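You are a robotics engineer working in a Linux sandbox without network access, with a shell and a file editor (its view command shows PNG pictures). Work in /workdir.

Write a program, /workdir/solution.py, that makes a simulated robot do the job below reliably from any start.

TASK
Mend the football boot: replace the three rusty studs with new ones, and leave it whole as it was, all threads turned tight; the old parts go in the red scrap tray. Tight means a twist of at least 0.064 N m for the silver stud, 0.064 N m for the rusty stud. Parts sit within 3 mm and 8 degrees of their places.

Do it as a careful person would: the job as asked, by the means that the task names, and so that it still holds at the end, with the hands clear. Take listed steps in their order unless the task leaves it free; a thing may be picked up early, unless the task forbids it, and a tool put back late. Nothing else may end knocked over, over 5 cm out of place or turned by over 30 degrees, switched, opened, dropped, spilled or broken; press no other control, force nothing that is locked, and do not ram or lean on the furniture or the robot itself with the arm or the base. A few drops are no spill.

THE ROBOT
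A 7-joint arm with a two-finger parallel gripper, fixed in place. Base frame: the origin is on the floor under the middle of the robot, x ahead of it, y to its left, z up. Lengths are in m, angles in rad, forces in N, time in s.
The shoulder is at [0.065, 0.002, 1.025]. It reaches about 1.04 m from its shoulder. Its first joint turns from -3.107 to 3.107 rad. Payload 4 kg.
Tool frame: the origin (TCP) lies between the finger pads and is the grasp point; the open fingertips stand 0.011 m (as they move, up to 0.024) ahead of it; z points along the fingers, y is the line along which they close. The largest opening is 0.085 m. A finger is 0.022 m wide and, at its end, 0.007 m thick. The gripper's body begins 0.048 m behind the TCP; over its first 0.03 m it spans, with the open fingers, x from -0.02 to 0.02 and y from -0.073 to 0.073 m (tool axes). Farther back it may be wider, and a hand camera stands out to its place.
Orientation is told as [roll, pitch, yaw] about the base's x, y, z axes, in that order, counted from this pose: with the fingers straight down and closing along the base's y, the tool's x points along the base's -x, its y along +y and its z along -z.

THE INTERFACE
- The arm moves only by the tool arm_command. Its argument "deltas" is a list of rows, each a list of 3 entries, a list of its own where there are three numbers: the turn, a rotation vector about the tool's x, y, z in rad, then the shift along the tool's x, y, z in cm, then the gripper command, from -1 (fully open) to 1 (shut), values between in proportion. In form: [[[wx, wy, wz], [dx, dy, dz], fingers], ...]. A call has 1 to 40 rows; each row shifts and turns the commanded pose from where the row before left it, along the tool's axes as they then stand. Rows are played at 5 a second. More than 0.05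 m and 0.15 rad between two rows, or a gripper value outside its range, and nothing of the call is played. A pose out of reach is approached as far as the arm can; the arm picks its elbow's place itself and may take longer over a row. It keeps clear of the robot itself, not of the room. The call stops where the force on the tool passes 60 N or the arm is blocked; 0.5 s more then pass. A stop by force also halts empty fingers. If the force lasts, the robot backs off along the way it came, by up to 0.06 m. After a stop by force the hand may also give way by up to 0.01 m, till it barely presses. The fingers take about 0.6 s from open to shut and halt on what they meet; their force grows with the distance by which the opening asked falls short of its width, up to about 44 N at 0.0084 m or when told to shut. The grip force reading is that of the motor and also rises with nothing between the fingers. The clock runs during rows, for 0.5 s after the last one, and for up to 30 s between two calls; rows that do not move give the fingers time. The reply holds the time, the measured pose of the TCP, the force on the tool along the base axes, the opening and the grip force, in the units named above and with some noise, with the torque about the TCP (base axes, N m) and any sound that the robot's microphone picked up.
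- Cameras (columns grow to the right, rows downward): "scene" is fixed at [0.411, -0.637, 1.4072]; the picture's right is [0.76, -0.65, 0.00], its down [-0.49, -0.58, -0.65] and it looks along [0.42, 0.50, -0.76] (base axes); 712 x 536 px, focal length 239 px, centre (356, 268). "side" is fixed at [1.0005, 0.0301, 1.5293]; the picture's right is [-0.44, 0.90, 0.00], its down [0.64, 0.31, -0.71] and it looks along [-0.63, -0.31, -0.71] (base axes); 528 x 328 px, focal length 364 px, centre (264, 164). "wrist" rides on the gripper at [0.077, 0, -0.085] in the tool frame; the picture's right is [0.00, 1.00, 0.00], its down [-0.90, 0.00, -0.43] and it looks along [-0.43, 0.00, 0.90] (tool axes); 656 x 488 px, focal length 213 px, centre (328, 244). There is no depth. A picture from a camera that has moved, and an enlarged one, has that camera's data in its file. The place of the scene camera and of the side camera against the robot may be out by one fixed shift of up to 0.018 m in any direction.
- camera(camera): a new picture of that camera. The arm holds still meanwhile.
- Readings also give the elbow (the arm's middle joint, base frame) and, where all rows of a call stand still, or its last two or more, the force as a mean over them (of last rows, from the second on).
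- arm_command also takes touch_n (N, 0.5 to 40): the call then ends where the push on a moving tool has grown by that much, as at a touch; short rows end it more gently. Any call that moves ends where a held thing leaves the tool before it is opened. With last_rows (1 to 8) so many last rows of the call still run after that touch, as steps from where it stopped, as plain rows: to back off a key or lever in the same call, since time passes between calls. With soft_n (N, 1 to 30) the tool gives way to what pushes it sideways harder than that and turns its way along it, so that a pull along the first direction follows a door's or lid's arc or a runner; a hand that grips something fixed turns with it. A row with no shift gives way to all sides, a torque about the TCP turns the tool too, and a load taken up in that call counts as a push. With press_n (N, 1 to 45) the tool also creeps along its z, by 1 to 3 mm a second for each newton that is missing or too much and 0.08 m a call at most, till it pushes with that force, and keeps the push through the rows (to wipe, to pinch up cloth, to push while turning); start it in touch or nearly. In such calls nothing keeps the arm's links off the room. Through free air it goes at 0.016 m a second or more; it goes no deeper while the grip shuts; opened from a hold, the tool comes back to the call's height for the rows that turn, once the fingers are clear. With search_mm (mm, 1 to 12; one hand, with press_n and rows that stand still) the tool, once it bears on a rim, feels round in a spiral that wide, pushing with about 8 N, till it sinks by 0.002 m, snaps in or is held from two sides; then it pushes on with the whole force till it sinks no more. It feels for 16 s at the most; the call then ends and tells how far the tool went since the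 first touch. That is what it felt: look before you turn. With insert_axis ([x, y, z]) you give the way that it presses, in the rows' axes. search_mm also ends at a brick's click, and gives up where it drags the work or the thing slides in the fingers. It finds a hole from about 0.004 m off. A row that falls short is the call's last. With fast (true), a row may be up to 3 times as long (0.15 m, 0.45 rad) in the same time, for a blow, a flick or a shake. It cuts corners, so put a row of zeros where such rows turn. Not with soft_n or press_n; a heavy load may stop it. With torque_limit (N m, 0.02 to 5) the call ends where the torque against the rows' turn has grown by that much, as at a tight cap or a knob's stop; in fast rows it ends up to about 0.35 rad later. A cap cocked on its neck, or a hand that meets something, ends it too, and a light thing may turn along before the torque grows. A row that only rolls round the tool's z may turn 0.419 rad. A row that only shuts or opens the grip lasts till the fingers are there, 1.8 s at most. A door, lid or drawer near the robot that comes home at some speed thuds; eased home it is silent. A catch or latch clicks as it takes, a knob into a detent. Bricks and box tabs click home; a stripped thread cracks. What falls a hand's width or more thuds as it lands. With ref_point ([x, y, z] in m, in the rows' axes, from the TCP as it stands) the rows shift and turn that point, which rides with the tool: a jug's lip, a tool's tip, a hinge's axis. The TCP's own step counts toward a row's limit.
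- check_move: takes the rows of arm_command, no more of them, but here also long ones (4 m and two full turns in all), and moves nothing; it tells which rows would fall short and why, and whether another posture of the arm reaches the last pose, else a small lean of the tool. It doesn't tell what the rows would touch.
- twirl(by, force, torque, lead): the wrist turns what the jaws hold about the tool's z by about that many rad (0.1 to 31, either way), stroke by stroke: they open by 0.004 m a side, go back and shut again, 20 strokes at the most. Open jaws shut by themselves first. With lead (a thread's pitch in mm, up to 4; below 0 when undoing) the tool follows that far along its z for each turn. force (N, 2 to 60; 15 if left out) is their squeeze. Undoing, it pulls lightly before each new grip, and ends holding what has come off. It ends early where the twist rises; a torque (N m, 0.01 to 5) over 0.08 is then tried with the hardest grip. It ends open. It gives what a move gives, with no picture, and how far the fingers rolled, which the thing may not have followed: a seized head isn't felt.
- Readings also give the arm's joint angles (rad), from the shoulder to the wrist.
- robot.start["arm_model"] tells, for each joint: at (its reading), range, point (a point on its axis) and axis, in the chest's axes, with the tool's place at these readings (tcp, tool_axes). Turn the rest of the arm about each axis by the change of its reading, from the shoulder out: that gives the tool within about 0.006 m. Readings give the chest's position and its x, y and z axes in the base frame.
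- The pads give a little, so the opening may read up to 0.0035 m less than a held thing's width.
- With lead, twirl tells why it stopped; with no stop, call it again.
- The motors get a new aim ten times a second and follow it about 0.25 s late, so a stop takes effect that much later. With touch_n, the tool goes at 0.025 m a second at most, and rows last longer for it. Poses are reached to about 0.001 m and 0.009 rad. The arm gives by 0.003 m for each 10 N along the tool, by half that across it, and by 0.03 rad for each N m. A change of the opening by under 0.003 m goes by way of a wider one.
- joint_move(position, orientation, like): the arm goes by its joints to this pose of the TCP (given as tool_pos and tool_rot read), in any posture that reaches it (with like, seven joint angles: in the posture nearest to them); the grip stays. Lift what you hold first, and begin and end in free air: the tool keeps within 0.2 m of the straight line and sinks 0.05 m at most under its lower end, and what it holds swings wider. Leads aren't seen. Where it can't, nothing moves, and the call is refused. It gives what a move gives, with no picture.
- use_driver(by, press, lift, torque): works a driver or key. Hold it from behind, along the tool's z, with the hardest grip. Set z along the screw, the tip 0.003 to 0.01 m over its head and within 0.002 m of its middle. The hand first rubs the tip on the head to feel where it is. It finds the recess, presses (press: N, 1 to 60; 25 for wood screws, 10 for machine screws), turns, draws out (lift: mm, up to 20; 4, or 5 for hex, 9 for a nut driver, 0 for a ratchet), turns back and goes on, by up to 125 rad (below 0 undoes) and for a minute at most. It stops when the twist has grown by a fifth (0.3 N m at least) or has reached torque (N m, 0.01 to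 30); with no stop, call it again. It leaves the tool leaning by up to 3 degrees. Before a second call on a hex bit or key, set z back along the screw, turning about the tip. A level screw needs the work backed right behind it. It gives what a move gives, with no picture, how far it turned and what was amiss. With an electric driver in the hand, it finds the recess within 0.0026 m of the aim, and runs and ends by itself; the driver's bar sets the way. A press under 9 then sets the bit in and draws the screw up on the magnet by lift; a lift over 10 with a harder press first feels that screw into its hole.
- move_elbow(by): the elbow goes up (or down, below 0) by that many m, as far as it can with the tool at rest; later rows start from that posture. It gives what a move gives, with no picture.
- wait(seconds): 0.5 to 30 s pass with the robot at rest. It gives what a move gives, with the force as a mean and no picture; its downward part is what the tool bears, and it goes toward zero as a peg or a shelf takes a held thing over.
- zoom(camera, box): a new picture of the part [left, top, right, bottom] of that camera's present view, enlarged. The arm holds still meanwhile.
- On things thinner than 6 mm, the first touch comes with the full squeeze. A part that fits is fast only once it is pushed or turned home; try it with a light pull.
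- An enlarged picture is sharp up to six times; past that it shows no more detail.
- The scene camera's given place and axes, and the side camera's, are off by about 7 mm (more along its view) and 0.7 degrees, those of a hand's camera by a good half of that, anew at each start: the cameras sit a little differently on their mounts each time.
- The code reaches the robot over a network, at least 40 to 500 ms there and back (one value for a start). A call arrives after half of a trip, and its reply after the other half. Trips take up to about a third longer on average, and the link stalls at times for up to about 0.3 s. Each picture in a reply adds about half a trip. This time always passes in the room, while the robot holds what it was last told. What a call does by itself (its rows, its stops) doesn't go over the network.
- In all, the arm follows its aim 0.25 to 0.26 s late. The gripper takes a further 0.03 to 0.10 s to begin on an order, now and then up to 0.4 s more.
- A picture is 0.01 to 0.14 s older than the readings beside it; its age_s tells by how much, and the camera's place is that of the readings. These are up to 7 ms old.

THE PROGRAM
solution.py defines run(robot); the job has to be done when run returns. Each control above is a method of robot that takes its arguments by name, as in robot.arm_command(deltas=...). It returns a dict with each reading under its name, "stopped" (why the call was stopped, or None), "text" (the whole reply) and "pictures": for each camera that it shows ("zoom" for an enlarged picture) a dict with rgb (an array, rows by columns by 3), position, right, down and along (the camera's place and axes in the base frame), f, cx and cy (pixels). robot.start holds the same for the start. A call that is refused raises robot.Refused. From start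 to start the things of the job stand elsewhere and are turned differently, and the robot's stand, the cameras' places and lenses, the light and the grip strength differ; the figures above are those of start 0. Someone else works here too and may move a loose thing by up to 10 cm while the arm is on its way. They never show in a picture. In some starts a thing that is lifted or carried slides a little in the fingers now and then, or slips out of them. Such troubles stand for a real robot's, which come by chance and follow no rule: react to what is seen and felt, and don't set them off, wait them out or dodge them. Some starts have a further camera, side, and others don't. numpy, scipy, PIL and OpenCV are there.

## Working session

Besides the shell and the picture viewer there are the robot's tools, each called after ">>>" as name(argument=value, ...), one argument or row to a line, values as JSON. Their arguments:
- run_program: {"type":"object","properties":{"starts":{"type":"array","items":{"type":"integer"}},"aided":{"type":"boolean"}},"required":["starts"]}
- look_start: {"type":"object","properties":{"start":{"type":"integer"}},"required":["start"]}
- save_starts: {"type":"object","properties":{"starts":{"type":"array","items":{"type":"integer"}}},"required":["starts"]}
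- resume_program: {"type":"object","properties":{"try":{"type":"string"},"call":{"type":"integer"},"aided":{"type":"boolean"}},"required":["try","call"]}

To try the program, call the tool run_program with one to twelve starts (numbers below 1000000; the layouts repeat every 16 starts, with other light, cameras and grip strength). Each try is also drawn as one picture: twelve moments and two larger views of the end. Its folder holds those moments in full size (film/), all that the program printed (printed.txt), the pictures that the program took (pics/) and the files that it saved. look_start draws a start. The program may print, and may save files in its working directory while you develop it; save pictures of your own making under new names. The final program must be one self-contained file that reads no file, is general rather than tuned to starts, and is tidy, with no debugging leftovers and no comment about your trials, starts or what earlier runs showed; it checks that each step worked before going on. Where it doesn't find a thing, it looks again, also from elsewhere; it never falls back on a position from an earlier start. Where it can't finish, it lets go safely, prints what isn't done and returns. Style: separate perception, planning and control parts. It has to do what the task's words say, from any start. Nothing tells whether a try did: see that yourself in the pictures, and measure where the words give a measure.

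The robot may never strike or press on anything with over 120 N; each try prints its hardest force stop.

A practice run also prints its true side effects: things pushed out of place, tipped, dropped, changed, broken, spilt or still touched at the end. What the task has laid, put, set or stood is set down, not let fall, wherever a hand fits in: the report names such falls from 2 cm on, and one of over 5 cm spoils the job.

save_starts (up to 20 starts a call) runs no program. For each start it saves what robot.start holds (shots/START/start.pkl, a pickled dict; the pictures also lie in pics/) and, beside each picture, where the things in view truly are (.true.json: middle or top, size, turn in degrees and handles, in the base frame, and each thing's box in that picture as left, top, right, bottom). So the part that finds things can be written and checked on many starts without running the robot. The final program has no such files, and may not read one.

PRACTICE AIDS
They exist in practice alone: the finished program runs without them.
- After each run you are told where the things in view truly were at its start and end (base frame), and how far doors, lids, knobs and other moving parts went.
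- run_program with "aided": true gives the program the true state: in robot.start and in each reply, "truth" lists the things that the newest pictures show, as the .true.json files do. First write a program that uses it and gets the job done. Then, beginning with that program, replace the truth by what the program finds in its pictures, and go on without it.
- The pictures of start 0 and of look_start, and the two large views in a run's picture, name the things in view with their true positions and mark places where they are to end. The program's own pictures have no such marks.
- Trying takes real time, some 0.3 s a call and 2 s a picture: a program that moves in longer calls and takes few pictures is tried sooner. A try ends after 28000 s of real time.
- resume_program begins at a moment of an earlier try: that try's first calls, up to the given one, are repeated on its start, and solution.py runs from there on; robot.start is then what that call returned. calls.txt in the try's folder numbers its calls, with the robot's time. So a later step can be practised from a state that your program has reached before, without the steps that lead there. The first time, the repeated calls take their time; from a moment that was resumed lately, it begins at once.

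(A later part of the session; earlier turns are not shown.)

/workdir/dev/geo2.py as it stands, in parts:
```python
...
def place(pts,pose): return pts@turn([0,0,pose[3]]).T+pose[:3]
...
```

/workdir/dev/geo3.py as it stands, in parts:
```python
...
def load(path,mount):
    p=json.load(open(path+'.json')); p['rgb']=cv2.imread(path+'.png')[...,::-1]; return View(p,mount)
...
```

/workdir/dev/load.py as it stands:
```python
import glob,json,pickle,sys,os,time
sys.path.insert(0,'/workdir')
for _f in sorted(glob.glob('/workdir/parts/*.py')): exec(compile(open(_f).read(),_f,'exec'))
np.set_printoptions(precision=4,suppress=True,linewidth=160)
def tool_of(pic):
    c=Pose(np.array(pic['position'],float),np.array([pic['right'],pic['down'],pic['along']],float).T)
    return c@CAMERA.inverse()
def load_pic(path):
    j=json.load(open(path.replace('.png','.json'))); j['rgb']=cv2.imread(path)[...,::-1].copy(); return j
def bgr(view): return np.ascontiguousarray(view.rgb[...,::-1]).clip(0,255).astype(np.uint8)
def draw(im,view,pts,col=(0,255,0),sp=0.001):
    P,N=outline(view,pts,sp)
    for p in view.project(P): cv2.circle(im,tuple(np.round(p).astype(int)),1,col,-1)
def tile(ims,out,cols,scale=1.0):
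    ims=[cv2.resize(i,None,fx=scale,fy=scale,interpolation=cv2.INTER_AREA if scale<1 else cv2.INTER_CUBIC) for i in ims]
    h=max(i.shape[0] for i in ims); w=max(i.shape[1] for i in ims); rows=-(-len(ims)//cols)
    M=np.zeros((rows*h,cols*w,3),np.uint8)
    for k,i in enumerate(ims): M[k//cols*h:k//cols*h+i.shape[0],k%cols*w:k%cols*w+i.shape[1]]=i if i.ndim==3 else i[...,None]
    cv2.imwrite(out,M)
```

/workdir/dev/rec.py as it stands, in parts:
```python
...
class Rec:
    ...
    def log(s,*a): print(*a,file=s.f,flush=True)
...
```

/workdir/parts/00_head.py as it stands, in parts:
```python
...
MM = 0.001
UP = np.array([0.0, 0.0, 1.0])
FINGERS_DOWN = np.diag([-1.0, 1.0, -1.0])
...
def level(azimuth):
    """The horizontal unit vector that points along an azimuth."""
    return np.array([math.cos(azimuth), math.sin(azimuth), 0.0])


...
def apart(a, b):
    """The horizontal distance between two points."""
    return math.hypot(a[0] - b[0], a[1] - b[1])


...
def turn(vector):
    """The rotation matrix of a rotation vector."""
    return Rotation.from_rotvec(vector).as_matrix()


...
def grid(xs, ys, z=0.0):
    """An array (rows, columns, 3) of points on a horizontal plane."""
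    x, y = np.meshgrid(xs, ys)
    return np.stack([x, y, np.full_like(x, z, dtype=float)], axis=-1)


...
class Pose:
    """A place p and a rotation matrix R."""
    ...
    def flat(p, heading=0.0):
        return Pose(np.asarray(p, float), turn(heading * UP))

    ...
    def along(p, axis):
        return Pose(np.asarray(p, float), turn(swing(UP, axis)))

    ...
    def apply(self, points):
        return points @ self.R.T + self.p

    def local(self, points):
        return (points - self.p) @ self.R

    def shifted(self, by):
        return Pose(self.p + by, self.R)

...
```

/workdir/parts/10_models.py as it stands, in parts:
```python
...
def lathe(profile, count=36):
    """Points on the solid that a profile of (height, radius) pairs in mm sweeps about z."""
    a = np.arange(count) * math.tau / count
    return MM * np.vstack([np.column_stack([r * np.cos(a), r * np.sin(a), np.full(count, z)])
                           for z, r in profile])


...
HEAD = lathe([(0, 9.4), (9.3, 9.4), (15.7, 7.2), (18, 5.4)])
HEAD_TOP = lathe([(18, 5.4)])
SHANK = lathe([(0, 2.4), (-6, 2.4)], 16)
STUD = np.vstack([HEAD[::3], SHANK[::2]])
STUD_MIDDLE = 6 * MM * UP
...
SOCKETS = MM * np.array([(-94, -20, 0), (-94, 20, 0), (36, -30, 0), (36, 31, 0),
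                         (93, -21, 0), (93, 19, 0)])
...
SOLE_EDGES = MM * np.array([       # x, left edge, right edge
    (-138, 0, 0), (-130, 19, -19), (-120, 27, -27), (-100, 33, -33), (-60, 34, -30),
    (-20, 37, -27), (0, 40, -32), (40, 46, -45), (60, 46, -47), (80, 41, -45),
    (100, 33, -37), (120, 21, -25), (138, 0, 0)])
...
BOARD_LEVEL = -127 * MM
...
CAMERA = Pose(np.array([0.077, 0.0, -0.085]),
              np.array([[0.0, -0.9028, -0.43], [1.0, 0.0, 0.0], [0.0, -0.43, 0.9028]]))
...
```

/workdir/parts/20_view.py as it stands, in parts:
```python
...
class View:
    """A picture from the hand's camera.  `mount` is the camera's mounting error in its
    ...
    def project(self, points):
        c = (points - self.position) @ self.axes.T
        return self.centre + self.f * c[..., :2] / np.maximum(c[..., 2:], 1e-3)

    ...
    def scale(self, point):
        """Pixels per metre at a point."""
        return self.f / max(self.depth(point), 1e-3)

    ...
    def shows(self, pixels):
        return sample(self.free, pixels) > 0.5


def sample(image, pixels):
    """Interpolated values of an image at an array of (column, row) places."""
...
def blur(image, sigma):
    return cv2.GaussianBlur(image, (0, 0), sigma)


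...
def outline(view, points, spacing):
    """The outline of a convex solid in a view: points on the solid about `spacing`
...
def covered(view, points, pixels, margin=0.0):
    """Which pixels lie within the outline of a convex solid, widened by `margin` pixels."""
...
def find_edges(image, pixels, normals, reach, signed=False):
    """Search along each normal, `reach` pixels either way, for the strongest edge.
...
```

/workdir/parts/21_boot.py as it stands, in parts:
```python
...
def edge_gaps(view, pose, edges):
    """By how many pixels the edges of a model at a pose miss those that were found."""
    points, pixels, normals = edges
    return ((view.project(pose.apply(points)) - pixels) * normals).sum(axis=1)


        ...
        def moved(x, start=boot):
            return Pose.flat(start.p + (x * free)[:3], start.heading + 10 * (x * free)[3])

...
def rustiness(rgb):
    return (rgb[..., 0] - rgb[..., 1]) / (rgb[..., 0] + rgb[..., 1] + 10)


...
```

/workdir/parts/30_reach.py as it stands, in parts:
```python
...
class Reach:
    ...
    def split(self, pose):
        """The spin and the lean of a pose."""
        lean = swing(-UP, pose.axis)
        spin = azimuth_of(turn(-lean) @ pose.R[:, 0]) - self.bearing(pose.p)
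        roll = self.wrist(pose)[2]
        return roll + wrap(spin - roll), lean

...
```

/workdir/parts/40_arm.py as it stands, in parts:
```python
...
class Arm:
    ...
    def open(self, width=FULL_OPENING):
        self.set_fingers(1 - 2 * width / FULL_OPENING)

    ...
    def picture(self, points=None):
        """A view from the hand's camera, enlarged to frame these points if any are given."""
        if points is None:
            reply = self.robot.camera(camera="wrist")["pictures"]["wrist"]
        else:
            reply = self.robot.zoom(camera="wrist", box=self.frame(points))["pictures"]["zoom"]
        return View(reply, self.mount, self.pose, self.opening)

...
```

>>> run_program(
  starts=[32,33,34,35,37,38,41,44,45,46],
  aided=true,
)

```text
start 32: the program ran to its end; ended at 93 s after 59 calls; force stops 0; side effects: none; picture: runs/013_start32/film.png
truly, at the start (base frame, m): silver stud middle [0.374, -0.445, 0.766], turned 108.0 degrees; silver stud middle [0.619, -0.475, 0.766], turned -112.0 degrees; silver stud middle [0.416, -0.664, 0.766], turned 81.0 degrees; silver stud middle [0.474, -0.507, 0.887], turned -135.0 degrees; silver stud middle [0.579, -0.347, 0.887], turned -135.0 degrees; silver stud middle [0.607, -0.375, 0.887], turned -135.0 degrees; rusty stud middle [0.48, -0.432, 0.887], turned -135.0 degrees; rusty stud middle [0.523, -0.475, 0.887], turned -135.0 degrees; rusty stud middle [0.446, -0.479, 0.887], turned -135.0 degrees; scrap tray top [0.693, -0.233, 0.758], turned -135.0 degrees; football boot middle [0.527, -0.428, 0.817], turned -135.0 degrees; red scrap tray middle [0.693, -0.233, 0.768], turned -135.0 degrees
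truly, at the end (base frame, m): silver stud middle [0.374, -0.445, 0.766], turned 108.0 degrees; silver stud middle [0.619, -0.475, 0.766], turned -112.0 degrees; silver stud middle [0.416, -0.664, 0.766], turned 81.0 degrees; silver stud middle [0.474, -0.507, 0.887], turned -135.0 degrees; silver stud middle [0.579, -0.347, 0.887], turned -135.0 degrees; silver stud middle [0.607, -0.375, 0.887], turned -135.0 degrees; rusty stud middle [0.48, -0.432, 0.887], turned -135.0 degrees; rusty stud middle [0.523, -0.475, 0.887], turned -135.0 degrees; rusty stud middle [0.446, -0.479, 0.887], turned -135.0 degrees; scrap tray top [0.693, -0.233, 0.758], turned -135.0 degrees; black heel top piece middle [0.283, -0.788, 0.759], turned -45.0 degrees; orange heel lift middle [0.222, -0.842, 0.758], turned -45.0 degrees; football boot middle [0.527, -0.428, 0.817], turned -135.0 degrees; left-foot cork filler middle [0.358, -0.863, 0.757], turned -45.0 degrees; boot kit board middle [0.513, -0.414, 0.752], turned -135.0 degrees; cream heel lift middle [0.279, -0.899, 0.758], turned -45.0 degrees
boot [ 0.527  -0.4278  0.8866] -135.1 [0.527, -0.428, 0.817] [-2.8  5.9 -8.4  5.4 -1.9  0.2] ['s', 's', 'r', 'r', 'r', 's'] 34.8
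[ 0.374 -0.445  0.766] 0 5
[ 0.619 -0.475  0.766] 0 3
[ 0.416 -0.664  0.766] 0 4

start 33: the program ran to its end; ended at 101 s after 65 calls; force stops 0; side effects: none; picture: runs/013_start33/film.png
truly, at the start (base frame, m): silver stud middle [0.141, -0.636, 0.752], turned -165.0 degrees; silver stud middle [0.196, -0.647, 0.766], turned 128.0 degrees; silver stud middle [0.317, -0.563, 0.766], turned 121.0 degrees; silver stud middle [0.368, -0.472, 0.887], turned -135.0 degrees; silver stud middle [0.473, -0.312, 0.887], turned -135.0 degrees; silver stud middle [0.501, -0.34, 0.887], turned -135.0 degrees; rusty stud middle [0.374, -0.397, 0.887], turned -135.0 degrees; rusty stud middle [0.417, -0.44, 0.887], turned -135.0 degrees; rusty stud middle [0.34, -0.443, 0.887], turned -135.0 degrees; scrap tray top [0.587, -0.198, 0.758], turned -135.0 degrees; football boot middle [0.421, -0.392, 0.817], turned -135.0 degrees; boot kit board middle [0.407, -0.378, 0.752], turned -135.0 degrees
truly, at the end (base frame, m): silver stud middle [0.141, -0.636, 0.752], turned -165.0 degrees; silver stud middle [0.196, -0.647, 0.766], turned 128.0 degrees; silver stud middle [0.317, -0.563, 0.766], turned 121.0 degrees; silver stud middle [0.368, -0.472, 0.887], turned -135.0 degrees; silver stud middle [0.473, -0.312, 0.887], turned -135.0 degrees; silver stud middle [0.501, -0.34, 0.887], turned -135.0 degrees; rusty stud middle [0.374, -0.397, 0.887], turned -135.0 degrees; rusty stud middle [0.417, -0.44, 0.887], turned -135.0 degrees; rusty stud middle [0.34, -0.443, 0.887], turned -135.0 degrees; scrap tray top [0.587, -0.198, 0.758], turned -135.0 degrees; football boot middle [0.421, -0.392, 0.817], turned -135.0 degrees; boot kit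 board middle [0.407, -0.378, 0.752], turned -135.0 degrees; black heel top piece middle [0.177, -0.753, 0.759], turned -45.0 degrees; red scrap tray middle [0.587, -0.198, 0.768], turned -135.0 degrees
boot [ 0.4209 -0.3926  0.878 ] -135.0 [0.421, -0.392, 0.817] [  2.    3.2  -4.7  -5.8 -10.5  -0.5] ['s', 's', 'r', 'r', 'r', 's'] 33.0
[ 0.141 -0.636  0.752] 0 5
[ 0.196 -0.647  0.766] 0 5
[ 0.317 -0.563  0.766] 0 5

start 34: the program ran to its end; ended at 89 s after 61 calls; force stops 0; side effects: none; picture: runs/013_start34/film.png
truly, at the start (base frame, m): silver stud middle [0.744, 0.089, 0.766], turned -10.0 degrees; silver stud middle [0.64, -0.389, 0.752], turned -88.0 degrees; silver stud middle [0.498, -0.049, 0.766], turned 60.0 degrees; silver stud middle [0.644, -0.073, 0.887], turned -90.0 degrees; silver stud middle [0.605, 0.114, 0.887], turned -90.0 degrees; silver stud middle [0.645, 0.114, 0.887], turned -90.0 degrees; rusty stud middle [0.595, -0.016, 0.887], turned -90.0 degrees; rusty stud middle [0.656, -0.016, 0.887], turned -90.0 degrees; rusty stud middle [0.604, -0.073, 0.887], turned -90.0 degrees; scrap tray top [0.605, 0.275, 0.758], turned -90.0 degrees; football boot middle [0.625, 0.02, 0.817], turned -90.0 degrees; boot kit board middle [0.605, 0.02, 0.752], turned -90.0 degrees
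truly, at the end (base frame, m): silver stud middle [0.744, 0.089, 0.766], turned -10.0 degrees; silver stud middle [0.64, -0.389, 0.752], turned -88.0 degrees; silver stud middle [0.498, -0.049, 0.766], turned 60.0 degrees; silver stud middle [0.644, -0.073, 0.887], turned -90.0 degrees; silver stud middle [0.605, 0.114, 0.887], turned -90.0 degrees; silver stud middle [0.645, 0.114, 0.887], turned -90.0 degrees; rusty stud middle [0.595, -0.016, 0.887], turned -90.0 degrees; rusty stud middle [0.656, -0.016, 0.887], turned -90.0 degrees; rusty stud middle [0.604, -0.073, 0.887], turned -90.0 degrees; scrap tray top [0.605, 0.275, 0.758], turned -90.0 degrees; football boot middle [0.625, 0.02, 0.817], turned -90.0 degrees; boot kit board middle [0.605, 0.02, 0.752], turned -90.0 degrees; red scrap tray middle [0.605, 0.275, 0.768], turned -90.0 degrees
boot [0.6251 0.02   0.8992] -90.0 [0.625, 0.02, 0.817] [ -1.9   5.5 -17.6   2.5   0.8  -0. ] ['s', 's', 'r', 'r', 'r', 's'] 31.1
[0.744 0.089 0.766] 0 4
[ 0.64  -0.389  0.752] 0 4
[ 0.498 -0.049  0.766] 0 5

start 35: the program ran to its end; ended at 115 s after 65 calls; force stops 0; side effects: none; picture: runs/013_start35/film.png
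truly, at the start (base frame, m): silver stud middle [0.16, -0.534, 0.752], turned 11.0 degrees; silver stud middle [0.351, -0.543, 0.766], turned 47.0 degrees; silver stud middle [0.442, -0.507, 0.766], turned -22.0 degrees; silver stud middle [0.439, -0.401, 0.887], turned -135.0 degrees; silver stud middle [0.544, -0.241, 0.887], turned -135.0 degrees; silver stud middle [0.572, -0.269, 0.887], turned -135.0 degrees; rusty stud middle [0.445, -0.326, 0.887], turned -135.0 degrees; rusty stud middle [0.488, -0.369, 0.887], turned -135.0 degrees; rusty stud middle [0.411, -0.373, 0.887], turned -135.0 degrees; scrap tray top [0.658, -0.127, 0.758], turned -135.0 degrees; football boot middle [0.491, -0.322, 0.817], turned -135.0 degrees
truly, at the end (base frame, m): silver stud middle [0.16, -0.534, 0.752], turned 11.0 degrees; silver stud middle [0.351, -0.543, 0.766], turned 47.0 degrees; silver stud middle [0.442, -0.507, 0.766], turned -22.0 degrees; silver stud middle [0.439, -0.401, 0.887], turned -135.0 degrees; silver stud middle [0.544, -0.241, 0.887], turned -135.0 degrees; silver stud middle [0.572, -0.269, 0.887], turned -135.0 degrees; rusty stud middle [0.445, -0.326, 0.887], turned -135.0 degrees; rusty stud middle [0.488, -0.369, 0.887], turned -135.0 degrees; rusty stud middle [0.411, -0.373, 0.887], turned -135.0 degrees; scrap tray top [0.658, -0.127, 0.758], turned -135.0 degrees; football boot middle [0.491, -0.322, 0.817], turned -135.0 degrees; boot kit board middle [0.477, -0.308, 0.752], turned -135.0 degrees; red scrap tray middle [0.658, -0.127, 0.768], turned -135.0 degrees; black heel top piece middle [0.248, -0.682, 0.759], turned -45.0 degrees
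boot [ 0.4912 -0.3218  0.8975] -135.0 [0.491, -0.322, 0.817] [  1.4  10.8 -12.8   2.3   4.4  -2.1] ['s', 's', 'r', 'r', 'r', 's'] 34.8
[ 0.16  -0.534  0.752] 0 5
[ 0.351 -0.543  0.766] 0 5
[ 0.442 -0.507  0.766] 0 5

start 37: the program ran to its end; ended at 78 s after 59 calls; force stops 0; side effects: none; picture: runs/013_start37/film.png
truly, at the start (base frame, m): silver stud middle [0.409, -0.474, 0.766], turned 8.0 degrees; silver stud middle [0.132, -0.704, 0.749], turned 136.0 degrees; silver stud middle [0.178, -0.395, 0.766], turned -79.0 degrees; silver stud middle [0.298, -0.472, 0.887], turned -135.0 degrees; silver stud middle [0.402, -0.312, 0.887], turned -135.0 degrees; silver stud middle [0.431, -0.34, 0.887], turned -135.0 degrees; rusty stud middle [0.303, -0.397, 0.887], turned -135.0 degrees; rusty stud middle [0.346, -0.44, 0.887], turned -135.0 degrees; rusty stud middle [0.269, -0.443, 0.887], turned -135.0 degrees; scrap tray top [0.516, -0.198, 0.758], turned -135.0 degrees; red scrap tray middle [0.516, -0.198, 0.768], turned -135.0 degrees; football boot middle [0.35, -0.392, 0.817], turned -135.0 degrees
truly, at the end (base frame, m): silver stud middle [0.409, -0.474, 0.766], turned 8.0 degrees; silver stud middle [0.132, -0.704, 0.749], turned 136.0 degrees; silver stud middle [0.178, -0.395, 0.766], turned -79.0 degrees; silver stud middle [0.298, -0.472, 0.887], turned -135.0 degrees; silver stud middle [0.402, -0.312, 0.887], turned -135.0 degrees; silver stud middle [0.431, -0.34, 0.887], turned -135.0 degrees; rusty stud middle [0.303, -0.397, 0.887], turned -135.0 degrees; rusty stud middle [0.346, -0.44, 0.887], turned -135.0 degrees; rusty stud middle [0.269, -0.443, 0.887], turned -135.0 degrees; scrap tray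 top [0.516, -0.198, 0.758], turned -135.0 degrees; football boot middle [0.35, -0.392, 0.817], turned -135.0 degrees; boot kit board middle [0.336, -0.378, 0.752], turned -135.0 degrees; red scrap tray middle [0.516, -0.198, 0.768], turned -135.0 degrees; black heel top piece middle [0.106, -0.753, 0.759], turned -45.0 degrees; left-foot cork filler middle [0.182, -0.827, 0.757], turned -45.0 degrees
boot [ 0.3496 -0.3925  0.8757] -135.1 [0.35, -0.392, 0.817] [ 0.4 -3.9 -2.3  4.5  0.9  1.6] ['s', 's', 'r', 'r', 'r', 's'] 31.8
[ 0.409 -0.474  0.766] 0 4
[ 0.132 -0.704  0.749] 90 3
[ 0.178 -0.395  0.766] 0 5

start 38: the program ran to its end; ended at 99 s after 63 calls; force stops 0; side effects: none; picture: runs/013_start38/film.png
truly, at the start (base frame, m): silver stud middle [0.697, 0.167, 0.752], turned -86.0 degrees; silver stud middle [0.689, 0.112, 0.749], turned 21.0 degrees; silver stud middle [0.496, 0.439, 0.766], turned 63.0 degrees; silver stud middle [0.472, 0.368, 0.887], turned -45.0 degrees; silver stud middle [0.312, 0.473, 0.887], turned -45.0 degrees; silver stud middle [0.34, 0.501, 0.887], turned -45.0 degrees; rusty stud middle [0.397, 0.374, 0.887], turned -45.0 degrees; rusty stud middle [0.44, 0.417, 0.887], turned -45.0 degrees; rusty stud middle [0.443, 0.34, 0.887], turned -45.0 degrees; scrap tray top [0.198, 0.587, 0.758], turned -45.0 degrees
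truly, at the end (base frame, m): silver stud middle [0.697, 0.167, 0.752], turned -86.0 degrees; silver stud middle [0.689, 0.112, 0.749], turned 21.0 degrees; silver stud middle [0.496, 0.439, 0.766], turned 63.0 degrees; silver stud middle [0.472, 0.368, 0.887], turned -45.0 degrees; silver stud middle [0.312, 0.473, 0.887], turned -45.0 degrees; silver stud middle [0.34, 0.501, 0.887], turned -45.0 degrees; rusty stud middle [0.397, 0.374, 0.887], turned -45.0 degrees; rusty stud middle [0.44, 0.417, 0.887], turned -45.0 degrees; rusty stud middle [0.443, 0.34, 0.887], turned -45.0 degrees; scrap tray top [0.198, 0.587, 0.758], turned -45.0 degrees; football boot middle [0.392, 0.421, 0.817], turned -45.0 degrees; boot kit board middle [0.378, 0.407, 0.752], turned -45.0 degrees; black heel top piece middle [0.753, 0.177, 0.759], turned 45.0 degrees; left-foot cork filler middle [0.827, 0.252, 0.757], turned 45.0 degrees; orange heel lift middle [0.807, 0.116, 0.758], turned 45.0 degrees; cream heel lift middle [0.863, 0.173, 0.758], turned 45.0 degrees
boot [0.3925 0.4206 0.8915] -45.0 [0.392, 0.421, 0.817] [ -0.2   4.8 -16.4   5.8  -2.5   7.2] ['s', 's', 'r', 'r', 'r', 's'] 35.6
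[0.697 0.167 0.752] 0 5
[0.689 0.112 0.749] 90 5
[0.496 0.439 0.766] 0 4

start 41: the program ran to its end; ended at 77 s after 59 calls; force stops 0; side effects: none; picture: runs/013_start41/film.png
truly, at the start (base frame, m): silver stud middle [0.409, -0.663, 0.766], turned -38.0 degrees; silver stud middle [0.25, -0.707, 0.752], turned -66.0 degrees; silver stud middle [0.196, -0.624, 0.752], turned 150.0 degrees; silver stud middle [0.474, -0.507, 0.887], turned -135.0 degrees; silver stud middle [0.579, -0.347, 0.887], turned -135.0 degrees; silver stud middle [0.607, -0.375, 0.887], turned -135.0 degrees; rusty stud middle [0.48, -0.432, 0.887], turned -135.0 degrees; rusty stud middle [0.523, -0.475, 0.887], turned -135.0 degrees; rusty stud middle [0.446, -0.479, 0.887], turned -135.0 degrees; scrap tray top [0.693, -0.233, 0.758], turned -135.0 degrees
truly, at the end (base frame, m): silver stud middle [0.409, -0.663, 0.766], turned -38.0 degrees; silver stud middle [0.25, -0.707, 0.752], turned -66.0 degrees; silver stud middle [0.196, -0.624, 0.752], turned 150.0 degrees; silver stud middle [0.474, -0.507, 0.887], turned -135.0 degrees; silver stud middle [0.579, -0.347, 0.887], turned -135.0 degrees; silver stud middle [0.607, -0.375, 0.887], turned -135.0 degrees; rusty stud middle [0.48, -0.432, 0.887], turned -135.0 degrees; rusty stud middle [0.523, -0.475, 0.887], turned -135.0 degrees; rusty stud middle [0.446, -0.479, 0.887], turned -135.0 degrees; scrap tray top [0.693, -0.233, 0.758], turned -135.0 degrees; black heel top piece middle [0.283, -0.788, 0.759], turned -45.0 degrees; orange heel lift middle [0.222, -0.842, 0.758], turned -45.0 degrees; cream heel lift middle [0.279, -0.899, 0.758], turned -45.0 degrees; left-foot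 cork filler middle [0.358, -0.863, 0.757], turned -45.0 degrees; left-foot parts board middle [0.296, -0.942, 0.747], turned -135.0 degrees; red heel lift middle [0.339, -0.959, 0.758], turned -45.0 degrees
boot [ 0.5273 -0.4277  0.8725] -135.1 [0.527, -0.428, 0.817] [-3.5 -5.1  3.8 -3.7 -3.4  0.6] ['s', 's', 'r', 'r', 'r', 's'] 26.1
[ 0.409 -0.663  0.766] 0 4
[ 0.25  -0.707  0.752] 0 3
[ 0.196 -0.624  0.752] 0 5

start 44: the program ran to its end; ended at 87 s after 65 calls; force stops 0; side effects: none; picture: runs/013_start44/film.png
truly, at the start (base frame, m): silver stud middle [0.342, -0.225, 0.766], turned -154.0 degrees; silver stud middle [0.146, -0.438, 0.766], turned 56.0 degrees; silver stud middle [0.208, -0.624, 0.766], turned -7.0 degrees; silver stud middle [0.333, -0.436, 0.887], turned -135.0 degrees; silver stud middle [0.438, -0.276, 0.887], turned -135.0 degrees; silver stud middle [0.466, -0.305, 0.887], turned -135.0 degrees; rusty stud middle [0.339, -0.361, 0.887], turned -135.0 degrees; rusty stud middle [0.382, -0.404, 0.887], turned -135.0 degrees; rusty stud middle [0.305, -0.408, 0.887], turned -135.0 degrees; scrap tray top [0.45, -0.475, 0.758], turned -136.0 degrees; football boot middle [0.385, -0.357, 0.817], turned -135.0 degrees; boot kit board middle [0.371, -0.343, 0.752], turned -135.0 degrees
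truly, at the end (base frame, m): silver stud middle [0.342, -0.225, 0.766], turned -154.0 degrees; silver stud middle [0.146, -0.438, 0.766], turned 56.0 degrees; silver stud middle [0.208, -0.624, 0.766], turned -7.0 degrees; silver stud middle [0.333, -0.436, 0.887], turned -135.0 degrees; silver stud middle [0.438, -0.276, 0.887], turned -135.0 degrees; silver stud middle [0.466, -0.305, 0.887], turned -135.0 degrees; rusty stud middle [0.339, -0.361, 0.887], turned -135.0 degrees; rusty stud middle [0.382, -0.404, 0.887], turned -135.0 degrees; rusty stud middle [0.305, -0.408, 0.887], turned -135.0 degrees; scrap tray top [0.45, -0.475, 0.758], turned -136.0 degrees; football boot middle [0.385, -0.357, 0.817], turned -135.0 degrees; black heel top piece middle [0.142, -0.717, 0.759], turned -45.0 degrees; boot kit board middle [0.371, -0.343, 0.752], turned -135.0 degrees; red scrap tray middle [0.45, -0.475, 0.768], turned -136.0 degrees; orange heel lift middle [0.081, -0.771, 0.758], turned -45.0 degrees; left-foot cork filler middle [0.217, -0.792, 0.757], turned -45.0 degrees
boot [ 0.3855 -0.3571  0.8847] -135.1 [0.385, -0.357, 0.817] [-0.9  3.7 -0.2 -3.4  3.3 -7. ] ['s', 's', 'r', 'r', 'r', 's'] 28.9
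[ 0.342 -0.225  0.766] 0 5
[ 0.146 -0.438  0.766] 0 5
[ 0.208 -0.624  0.766] 0 5

start 45: the program ran to its end; ended at 82 s after 63 calls; force stops 0; side effects: none; picture: runs/013_start45/film.png
truly, at the start (base frame, m): silver stud middle [0.383, -0.473, 0.766], turned -83.0 degrees; silver stud middle [0.276, -0.568, 0.766], turned 17.0 degrees; silver stud middle [0.263, -0.67, 0.766], turned -154.0 degrees; silver stud middle [0.474, -0.578, 0.887], turned -135.0 degrees; silver stud middle [0.579, -0.418, 0.887], turned -135.0 degrees; silver stud middle [0.607, -0.446, 0.887], turned -135.0 degrees; rusty stud middle [0.48, -0.503, 0.887], turned -135.0 degrees; rusty stud middle [0.523, -0.546, 0.887], turned -135.0 degrees; rusty stud middle [0.446, -0.549, 0.887], turned -135.0 degrees; scrap tray top [0.693, -0.304, 0.758], turned -135.0 degrees
truly, at the end (base frame, m): silver stud middle [0.383, -0.473, 0.766], turned -83.0 degrees; silver stud middle [0.276, -0.568, 0.766], turned 17.0 degrees; silver stud middle [0.263, -0.67, 0.766], turned -154.0 degrees; silver stud middle [0.474, -0.578, 0.887], turned -135.0 degrees; silver stud middle [0.579, -0.418, 0.887], turned -135.0 degrees; silver stud middle [0.607, -0.446, 0.887], turned -135.0 degrees; rusty stud middle [0.48, -0.503, 0.887], turned -135.0 degrees; rusty stud middle [0.523, -0.546, 0.887], turned -135.0 degrees; rusty stud middle [0.446, -0.549, 0.887], turned -135.0 degrees; scrap tray top [0.693, -0.304, 0.758], turned -135.0 degrees; football boot middle [0.527, -0.498, 0.817], turned -135.0 degrees; boot kit board middle [0.513, -0.484, 0.752], turned -135.0 degrees; black heel top piece middle [0.283, -0.859, 0.759], turned -45.0 degrees
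boot [ 0.5273 -0.4983  0.881 ] -135.1 [0.527, -0.498, 0.817] [-1.  -3.1  3.8  1.6 -8.5 -1.5] ['s', 's', 'r', 'r', 'r', 's'] 29.3
[ 0.383 -0.473  0.766] 0 5
[ 0.276 -0.568  0.766] 0 5
[ 0.263 -0.67   0.766] 0 4

start 46: the program ran to its end; ended at 85 s after 61 calls; force stops 0; side effects: none; picture: runs/013_start46/film.png
truly, at the start (base frame, m): silver stud middle [0.3, -0.564, 0.766], turned -162.0 degrees; silver stud middle [0.425, -0.649, 0.766], turned 90.0 degrees; silver stud middle [0.344, -0.67, 0.766], turned -65.0 degrees; silver stud middle [0.51, -0.472, 0.887], turned -135.0 degrees; silver stud middle [0.614, -0.312, 0.887], turned -135.0 degrees; silver stud middle [0.643, -0.34, 0.887], turned -135.0 degrees; rusty stud middle [0.515, -0.397, 0.887], turned -135.0 degrees; rusty stud middle [0.558, -0.44, 0.887], turned -135.0 degrees; rusty stud middle [0.481, -0.443, 0.887], turned -135.0 degrees; scrap tray top [0.728, -0.198, 0.758], turned -135.0 degrees
truly, at the end (base frame, m): silver stud middle [0.3, -0.564, 0.766], turned -162.0 degrees; silver stud middle [0.425, -0.649, 0.766], turned 90.0 degrees; silver stud middle [0.344, -0.67, 0.766], turned -65.0 degrees; silver stud middle [0.51, -0.472, 0.887], turned -135.0 degrees; silver stud middle [0.614, -0.312, 0.887], turned -135.0 degrees; silver stud middle [0.643, -0.34, 0.887], turned -135.0 degrees; rusty stud middle [0.515, -0.397, 0.887], turned -135.0 degrees; rusty stud middle [0.558, -0.44, 0.887], turned -135.0 degrees; rusty stud middle [0.481, -0.443, 0.887], turned -135.0 degrees; scrap tray top [0.728, -0.198, 0.758], turned -135.0 degrees; black heel top piece middle [0.318, -0.753, 0.759], turned -45.0 degrees; football boot middle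 [0.562, -0.392, 0.817], turned -135.0 degrees; boot kit board middle [0.548, -0.378, 0.752], turned -135.0 degrees; orange heel lift middle [0.258, -0.807, 0.758], turned -45.0 degrees; left-foot cork filler middle [0.394, -0.827, 0.757], turned -45.0 degrees; cream heel lift middle [0.314, -0.863, 0.758], turned -45.0 degrees
boot [ 0.5624 -0.3927  0.8708] -134.9 [0.562, -0.392, 0.817] [  1.8 -10.8   4.2   2.8  -4.    1.4] ['s', 's', 'r', 'r', 'r', 's'] 27.8
[ 0.3   -0.564  0.766] 0 5
[ 0.425 -0.649  0.766] 0 4
[ 0.344 -0.67   0.766] 0 4
```

```bash
cd /workdir; cat >> dev/load.py <<'E'
def load_run(d,fixz=True):
    rec=pickle.load(open(f'/workdir/runs/{d}/rec.pkl','rb')); V=[]
    mount=np.array(rec['mount']); p,h=rec['boot']; p=np.array(p)
    if fixz:
        dz=0.881-p[2]; p[2]=0.881; mount[:3]+=np.array([0,0,-dz])@CAMERA.R
    for r in rec['pics']:
        pic=dict(r['pic'],rgb=cv2.imdecode(r['jpg'],1))
        tool=Pose(np.array(r['p']),Rotation.from_euler('xyz',r['rot']).as_matrix()@FINGERS_DOWN)
        v=View(pic,mount,tool,r['w']); v.tag=r['tag']; v.truth=r['truth']; v.n=r['n']; V.append(v)
    return Pose.flat(p,h),V
def closes(V):
    G={}
    for v in V:
        if v.tag.startswith('close'): G.setdefault(v.tag,[]).append(v)
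    return [(np.array(k.split()[1:4],float),g) for k,g in G.items()]
def crop(v,c,half=0.024,size=200):
    u=v.project(c); r=half*v.scale(c); g=np.linspace(-r,r,size); px=u+np.stack(np.meshgrid(g,g),-1)
    return np.ascontiguousarray(sample(v.rgb,px)[...,::-1]).clip(0,255).astype(np.uint8)
E
cat > dev/t3.py <<'E'
exec(open('dev/load.py').read())
ims=[]
for d in sorted(glob.glob('runs/013*')):
    boot,V=load_run(d[5:])
    for c,g in closes(V):
        ims+=[crop(v,c,size=160) for v in g[:4]]+[np.zeros((160,160,3),np.uint8)]*(4-len(g[:4]))
tile(ims,'v/a.png',12)
E
python3 dev/t3.py
```

```text
(no output)
```

View /workdir/v/a.png

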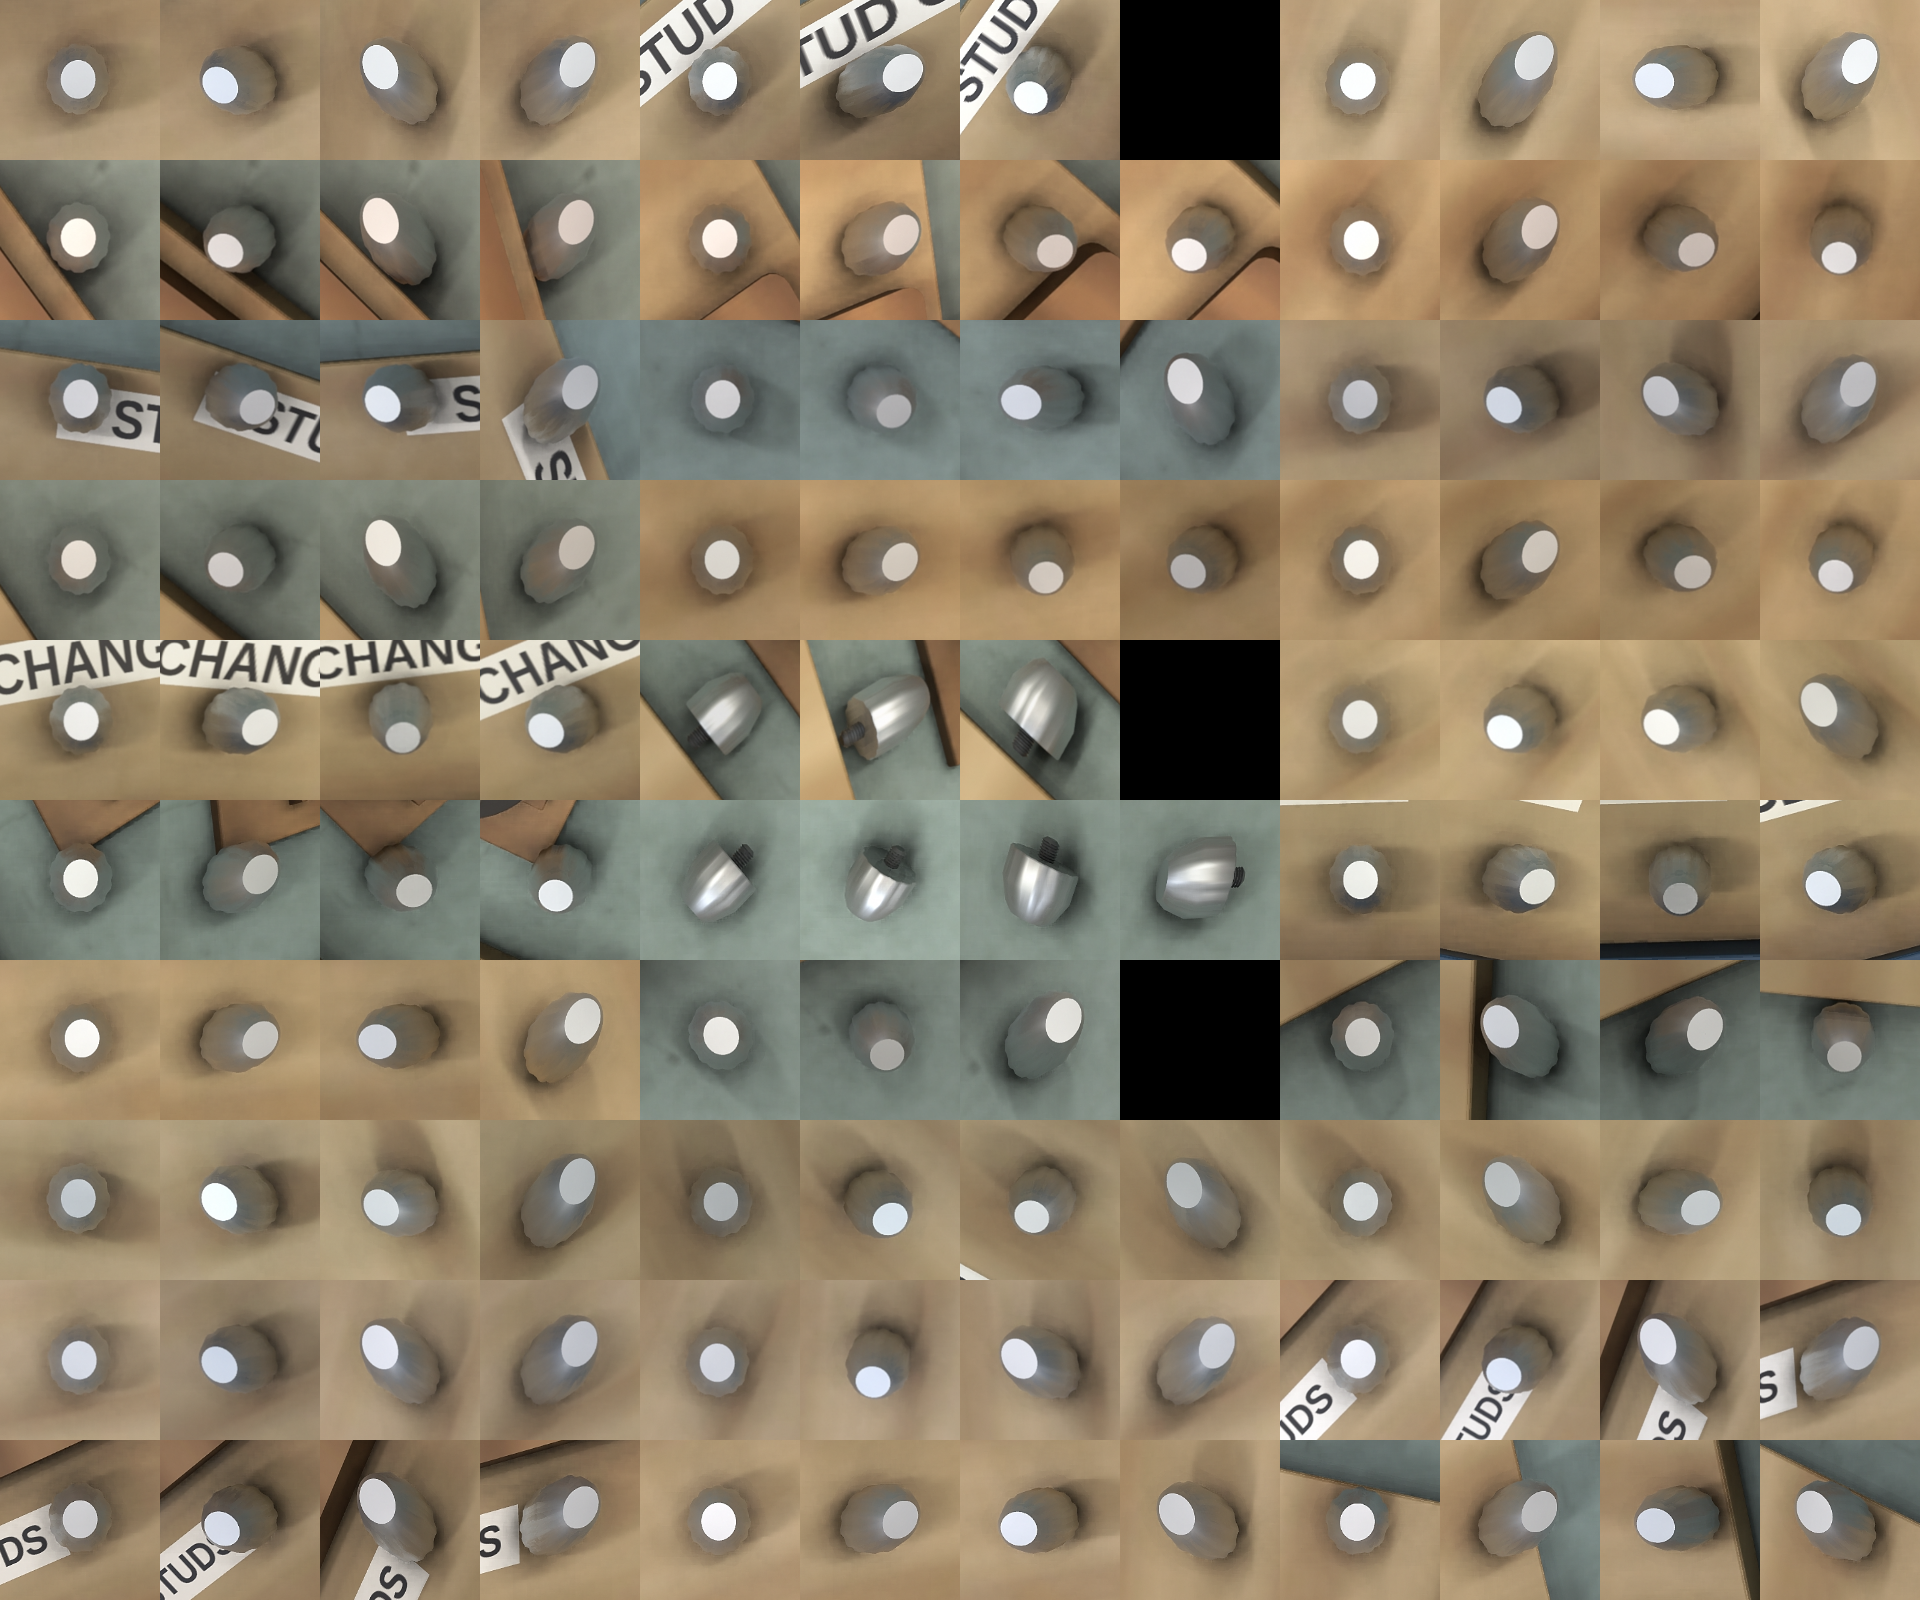

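```bash
cd /workdir; cat > parts/23_studs.py <<'E'
# ======================================================================================
# Perception: loose studs
# ======================================================================================

def ring_values(image, radius, count=16):
    """For each pixel, the image's values on a ring around it."""
    return np.stack([ndimage.shift(image, np.round(radius * level(a)[:2]), order=0, mode="nearest")
                     for a in np.arange(count) * math.tau / count])


def stud_spots(view, places, kind):
    """Spots that might be studs among a grid of places, 1 mm apart: (strength, place) pairs.
    A silver stud shows as a glint with darker surroundings, a rusty one as a dark brown blot."""
    pixels = view.project(places)
    rgb = sample(blur(view.rgb, 0.6), pixels)
    if kind == "silver":
        image, shapes = np.log(rgb.min(axis=2) + 20), ((2.0, 7.5), (2.0, 12))
    else:
        image, shapes = rustiness(rgb) - 0.3 * np.log(rgb[..., 0] + 20), ((3.0, 17),)
    strength = np.max([blur(image, core) - np.sort(ring_values(blur(image, 1.0), radius), axis=0)[-3]
                       for core, radius in shapes], axis=0)
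    strength *= ndimage.minimum_filter(view.shows(pixels), 9)
    peaks = (strength == ndimage.maximum_filter(strength, 21)) & (strength > 0.08)
    return list(zip(strength[peaks], places[peaks]))


def edge_directions(view, near):
    """For each pixel, the direction of its edge as a doubled angle; faint edges count less."""
    smooth = blur(np.log(view.rgb + 20), 1.0)
    gx, gy = (cv2.Sobel(smooth, cv2.CV_32F, *order, scale=1 / 8) for order in ((1, 0), (0, 1)))
    xx, yy, xy = ((a * b).sum(axis=2) for a, b in ((gx, gx), (gy, gy), (gx, gy)))
    field = np.dstack([xx - yy, 2 * xy]) * (view.free / (xx + yy + 0.02 ** 2))[..., None]
    return blur(field, 0.35 * MM * view.scale(near))


def stud_contours(view, stud):
    """The visible edges of a stud: points on it, and the normals there in the picture."""
    head = stud.apply(HEAD)
    eye = stud.local(view.position)
    contours = [outline(view, head, 1.2 * MM)]
    points, normals = outline(view, stud.apply(SHANK), 0.8 * MM)
    if eye[2] > 0:
        shown = ~covered(view, head, view.project(points), 1.0)
        points, normals = points[shown], normals[shown]
    contours.append((points, normals))
    if not -0.1 < eye[2] / np.linalg.norm(eye) < 0.2:
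        face = HEAD_TOP if eye[2] > 0 else HEAD_BASE
        contours.append(outline(view, stud.apply(face), (0.6 if eye[2] > 0 else 1.5) * MM))
    points, normals = map(np.vstack, zip(*contours))
    shown = view.shows(view.project(points))
    return points[shown], normals[shown]


def stud_scores(view, field, stud, shifts):
    """How well a stud's contours follow the picture's edges, for each of many small shifts."""
    points, normals = stud_contours(view, stud)
    doubled = np.column_stack([normals[:, 0] ** 2 - normals[:, 1] ** 2, 2 * normals.prod(axis=1)])
    moves = view.project(stud.p + shifts) - view.project(stud.p)
    if len(points) < 20:
        return np.zeros(len(shifts))
    return (sample(field, view.project(points) + moves[:, None]) * doubled).sum(axis=2).mean(axis=1)


def resting_studs(place):
    """The ways a stud can rest with its middle over a place on a level surface."""
    axes = [UP, -UP] + [level(a) for a in np.arange(24) * math.tau / 24]
    studs = [Pose.along(place - 6 * MM * axis, axis) for axis in axes]
    return [stud.shifted((place[2] - stud.apply(STUD)[:, 2].min()) * UP) for stud in studs]


def refine_stud(views, stud, moved, stiffness):
    """Fits a stud to the edges in some views.  `moved` gives its pose for a vector of
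    changes, each of which is held back by its `stiffness`."""
    change = np.zeros(len(stiffness))
    images = [blur(np.log(view.rgb + 20), 0.9) for view in views]
    for reach in (1.6 * MM, 1.0 * MM, 0.6 * MM):
        pose, found = moved(stud, change), []
        for view, image in zip(views, images):
            points, normals = stud_contours(view, pose)
            if len(points):
                scale = view.scale(pose.p)
                pixels, strength = find_edges(image, view.project(points), normals, max(reach * scale, 2))
                weight = strength / (strength + 0.06) / (0.25 * MM * scale)
                found.append((view, (pose.local(points), pixels, normals), weight))
        change = least_squares(
            lambda x: np.concatenate([w * edge_gaps(v, moved(stud, x), e) for v, e, w in found]
                                     + [x * stiffness]), change, loss="soft_l1", f_scale=0.5).x
    return moved(stud, change)


def nudged(stud, change):
    """A stud, shifted by three values in mm and tilted about its middle by two in centiradians."""
    R = stud.R @ turn([0.01 * change[3], 0.01 * change[4], 0.0])
    return Pose(stud.apply(STUD_MIDDLE) + change[:3] * MM - R @ STUD_MIDDLE, R)


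def fit_stud(views, guesses, span, stiffness=(0.1, 0.1, 0.5, 0.5, 0.5)):
    """The stud that best explains some views, within `span` of one of the guesses;
    returns it with its score."""
    fields = [edge_directions(view, guesses[0].p) for view in views]

    def scores(stud, shifts):
        return np.mean([stud_scores(v, f, stud, shifts) for v, f in zip(views, fields)], axis=0)

    steps = np.arange(-span, span + 0.1 * MM, 1 * MM)
    shifts = grid(steps, steps).reshape(-1, 3)
    ranked = []
    for guess in guesses:
        values = scores(guess, shifts)
        ranked.append((values.max(), guess.shifted(shifts[values.argmax()])))
    ranked.sort(key=lambda entry: -entry[0])
    fits = [refine_stud(views, stud, nudged, np.array(stiffness)) for _, stud in ranked[:3]]
    return max(((stud, scores(stud, np.zeros((1, 3)))[0]) for stud in fits), key=lambda fit: fit[1])


def stud_kind(views, stud):
    core = stud.apply(lathe([(3, 4), (9, 4), (14, 3)], 8))
    colours = np.vstack([sample(view.rgb, view.project(core)) for view in views])
    return "rusty" if np.median(rustiness(colours)) > 0.2 else "silver"


E
sed -i 's/^HEAD_TOP = .*/HEAD_TOP = lathe([(18, 5.4)])\nHEAD_BASE = lathe([(0, 9.4)])/' parts/10_models.py
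cat > dev/t4.py <<'E'
exec(open('dev/load.py').read())
for d in sorted(glob.glob('runs/013*')):
    boot,V=load_run(d[5:]); T=[c for c,g in closes(V)]
    for tag in ('survey','wide'):
        out=[]; t=time.time()
        for v in V:
            if v.tag!=tag: continue
            c=boot.local(v.position); P=boot.apply(grid(c[0]+np.arange(-170,171)*MM,c[1]+np.arange(-125,126)*MM,BOARD_LEVEL+0.02))
            for s,p in stud_spots(v,P,'silver'):
                if any(covered(v,boot.apply(np.r_[SOLE_EDGES[:,[0,1,1]]*[1,1,0],SOLE_EDGES[:,[0,2,2]]*[1,1,0],np.vstack([HEAD+k for k in SOCKETS])]),v.project(p)[None],2)): continue
                k=[i for i,t_ in enumerate(T) if apart(t_,p)<0.016]
                out.append((s,k[0] if k else -1,boot.local(p)[:2]*1000, apart(T[k[0]],p)*1000 if k else 0))
        out.sort(key=lambda e:-e[0])
        print(d[9:],tag,len(out),'%.1fs'%(time.time()-t),' '.join(f"#{k}:{s:.2f}/{e:.0f}" if k>=0 else f"{s:.2f}({p[0]:.0f},{p[1]:.0f})" for s,k,p,e in out[:9]))
E
python3 dev/t4.py
```

```text
start32 survey 29 0.7s #0:0.71/0 #2:0.52/3 #1:0.49/3 0.47(-61,115) 0.41(65,114) 0.35(231,-70) 0.34(300,-65) 0.28(-9,117) 0.27(212,-71)
start32 wide 33 0.7s #0:0.54/1 #1:0.38/1 #2:0.37/3 0.33(65,113) 0.32(-60,114) 0.25(2,-250) 0.20(-10,111) 0.20(300,-65) 0.19(-115,-2)
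start33 survey 29 0.6s #0:0.73/3 #1:0.70/2 #2:0.63/2 #0:0.50/6 #2:0.47/1 0.43(-60,115) 0.38(66,114) 0.26(-10,111) 0.25(231,-72)
start33 wide 26 0.7s #0:0.69/3 #1:0.64/2 #2:0.62/2 #2:0.46/3 #0:0.43/6 0.31(63,114) 0.31(-60,111) 0.22(212,-72) 0.17(231,-73)
start34 survey 28 0.6s #0:0.70/2 #2:0.60/1 0.39(66,115) #1:0.37/5 #0:0.27/15 0.27(-55,108) 0.26(231,-71) 0.26(300,-71) 0.20(-9,118)
start34 wide 31 0.6s #0:0.61/1 #2:0.56/1 #1:0.34/4 0.28(64,115) 0.27(96,-240) #0:0.25/16 0.22(-12,-239) 0.20(300,-71) 0.20(231,-71)
start35 survey 28 0.6s #0:0.65/3 #2:0.64/2 #1:0.58/2 0.43(-60,116) 0.38(66,114) 0.30(212,-72) 0.27(231,-72) 0.27(337,-230) 0.26(300,-72)
start35 wide 28 0.6s #0:0.60/1 #2:0.60/2 #1:0.53/0 0.31(125,-228) 0.29(336,-229) 0.28(-60,111) 0.27(65,115) 0.22(212,-72) 0.22(231,-72)
start37 survey 28 0.7s #2:0.62/2 #0:0.58/1 #1:0.56/4 0.37(-60,116) 0.33(64,115) 0.25(232,-71) 0.24(301,-71) 0.23(212,-73) 0.21(-9,118)
start37 wide 25 0.6s #2:0.49/1 #1:0.43/3 #0:0.41/1 0.26(64,115) 0.25(-59,116) 0.20(-85,-15) 0.16(-72,-15) 0.16(212,-68) 0.15(-10,112)
start38 survey 27 0.8s #2:0.75/1 0.48(-61,116) #0:0.47/3 #1:0.42/11 0.42(66,115) 0.37(230,-71) 0.32(299,-66) 0.22(94,-227) 0.22(-10,112)
start38 wide 29 0.6s #2:0.75/0 #0:0.46/3 0.41(65,114) #1:0.39/11 0.37(-59,114) 0.22(301,-72) 0.21(231,-72) 0.20(96,-226) 0.19(213,-72)
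start41 survey 31 0.6s #2:0.70/1 #0:0.56/2 0.46(-60,117) #1:0.42/5 0.40(66,115) 0.33(232,-71) 0.30(301,-72) 0.29(-9,112) 0.24(4,-247)
start41 wide 29 0.6s #2:0.62/1 #0:0.50/2 #1:0.38/5 0.36(-60,116) 0.33(64,115) 0.28(5,-242) 0.25(232,-71) 0.24(322,-247) 0.22(300,-71)
start44 survey 22 0.5s #0:0.67/3 #2:0.64/2 #1:0.52/3 0.46(-60,115) 0.31(231,-72) 0.29(300,-66) 0.21(213,-72) 0.18(-113,-4) 0.18(261,-66)
start44 wide 20 0.5s #0:0.62/3 #2:0.58/2 #1:0.47/2 0.33(-60,115) 0.23(212,-71) 0.22(-114,-3) 0.20(300,-65) 0.17(-73,-15) 0.15(232,-72)
start45 survey 32 0.7s #0:0.63/1 #2:0.48/1 #1:0.44/4 0.43(-60,116) 0.34(65,114) 0.26(231,-71) 0.23(-9,111) 0.18(261,-65) 0.17(-115,0)
start45 wide 28 0.6s #0:0.54/1 #1:0.38/4 #2:0.34/1 0.26(63,114) 0.26(-58,114) 0.20(259,-229) 0.19(212,-71) 0.19(43,-230) 0.17(-10,111)
start46 survey 29 0.6s #0:0.56/3 #2:0.54/1 #1:0.54/2 0.49(-59,116) 0.47(67,116) 0.42(232,-72) 0.39(211,-67) 0.31(-8,112) 0.20(-25,120)
start46 wide 35 0.5s #2:0.53/1 #0:0.52/2 #1:0.50/2 0.40(64,116) 0.39(-59,116) 0.27(-8,112) 0.26(212,-71) 0.24(232,-73) 0.21(-26,120)
```

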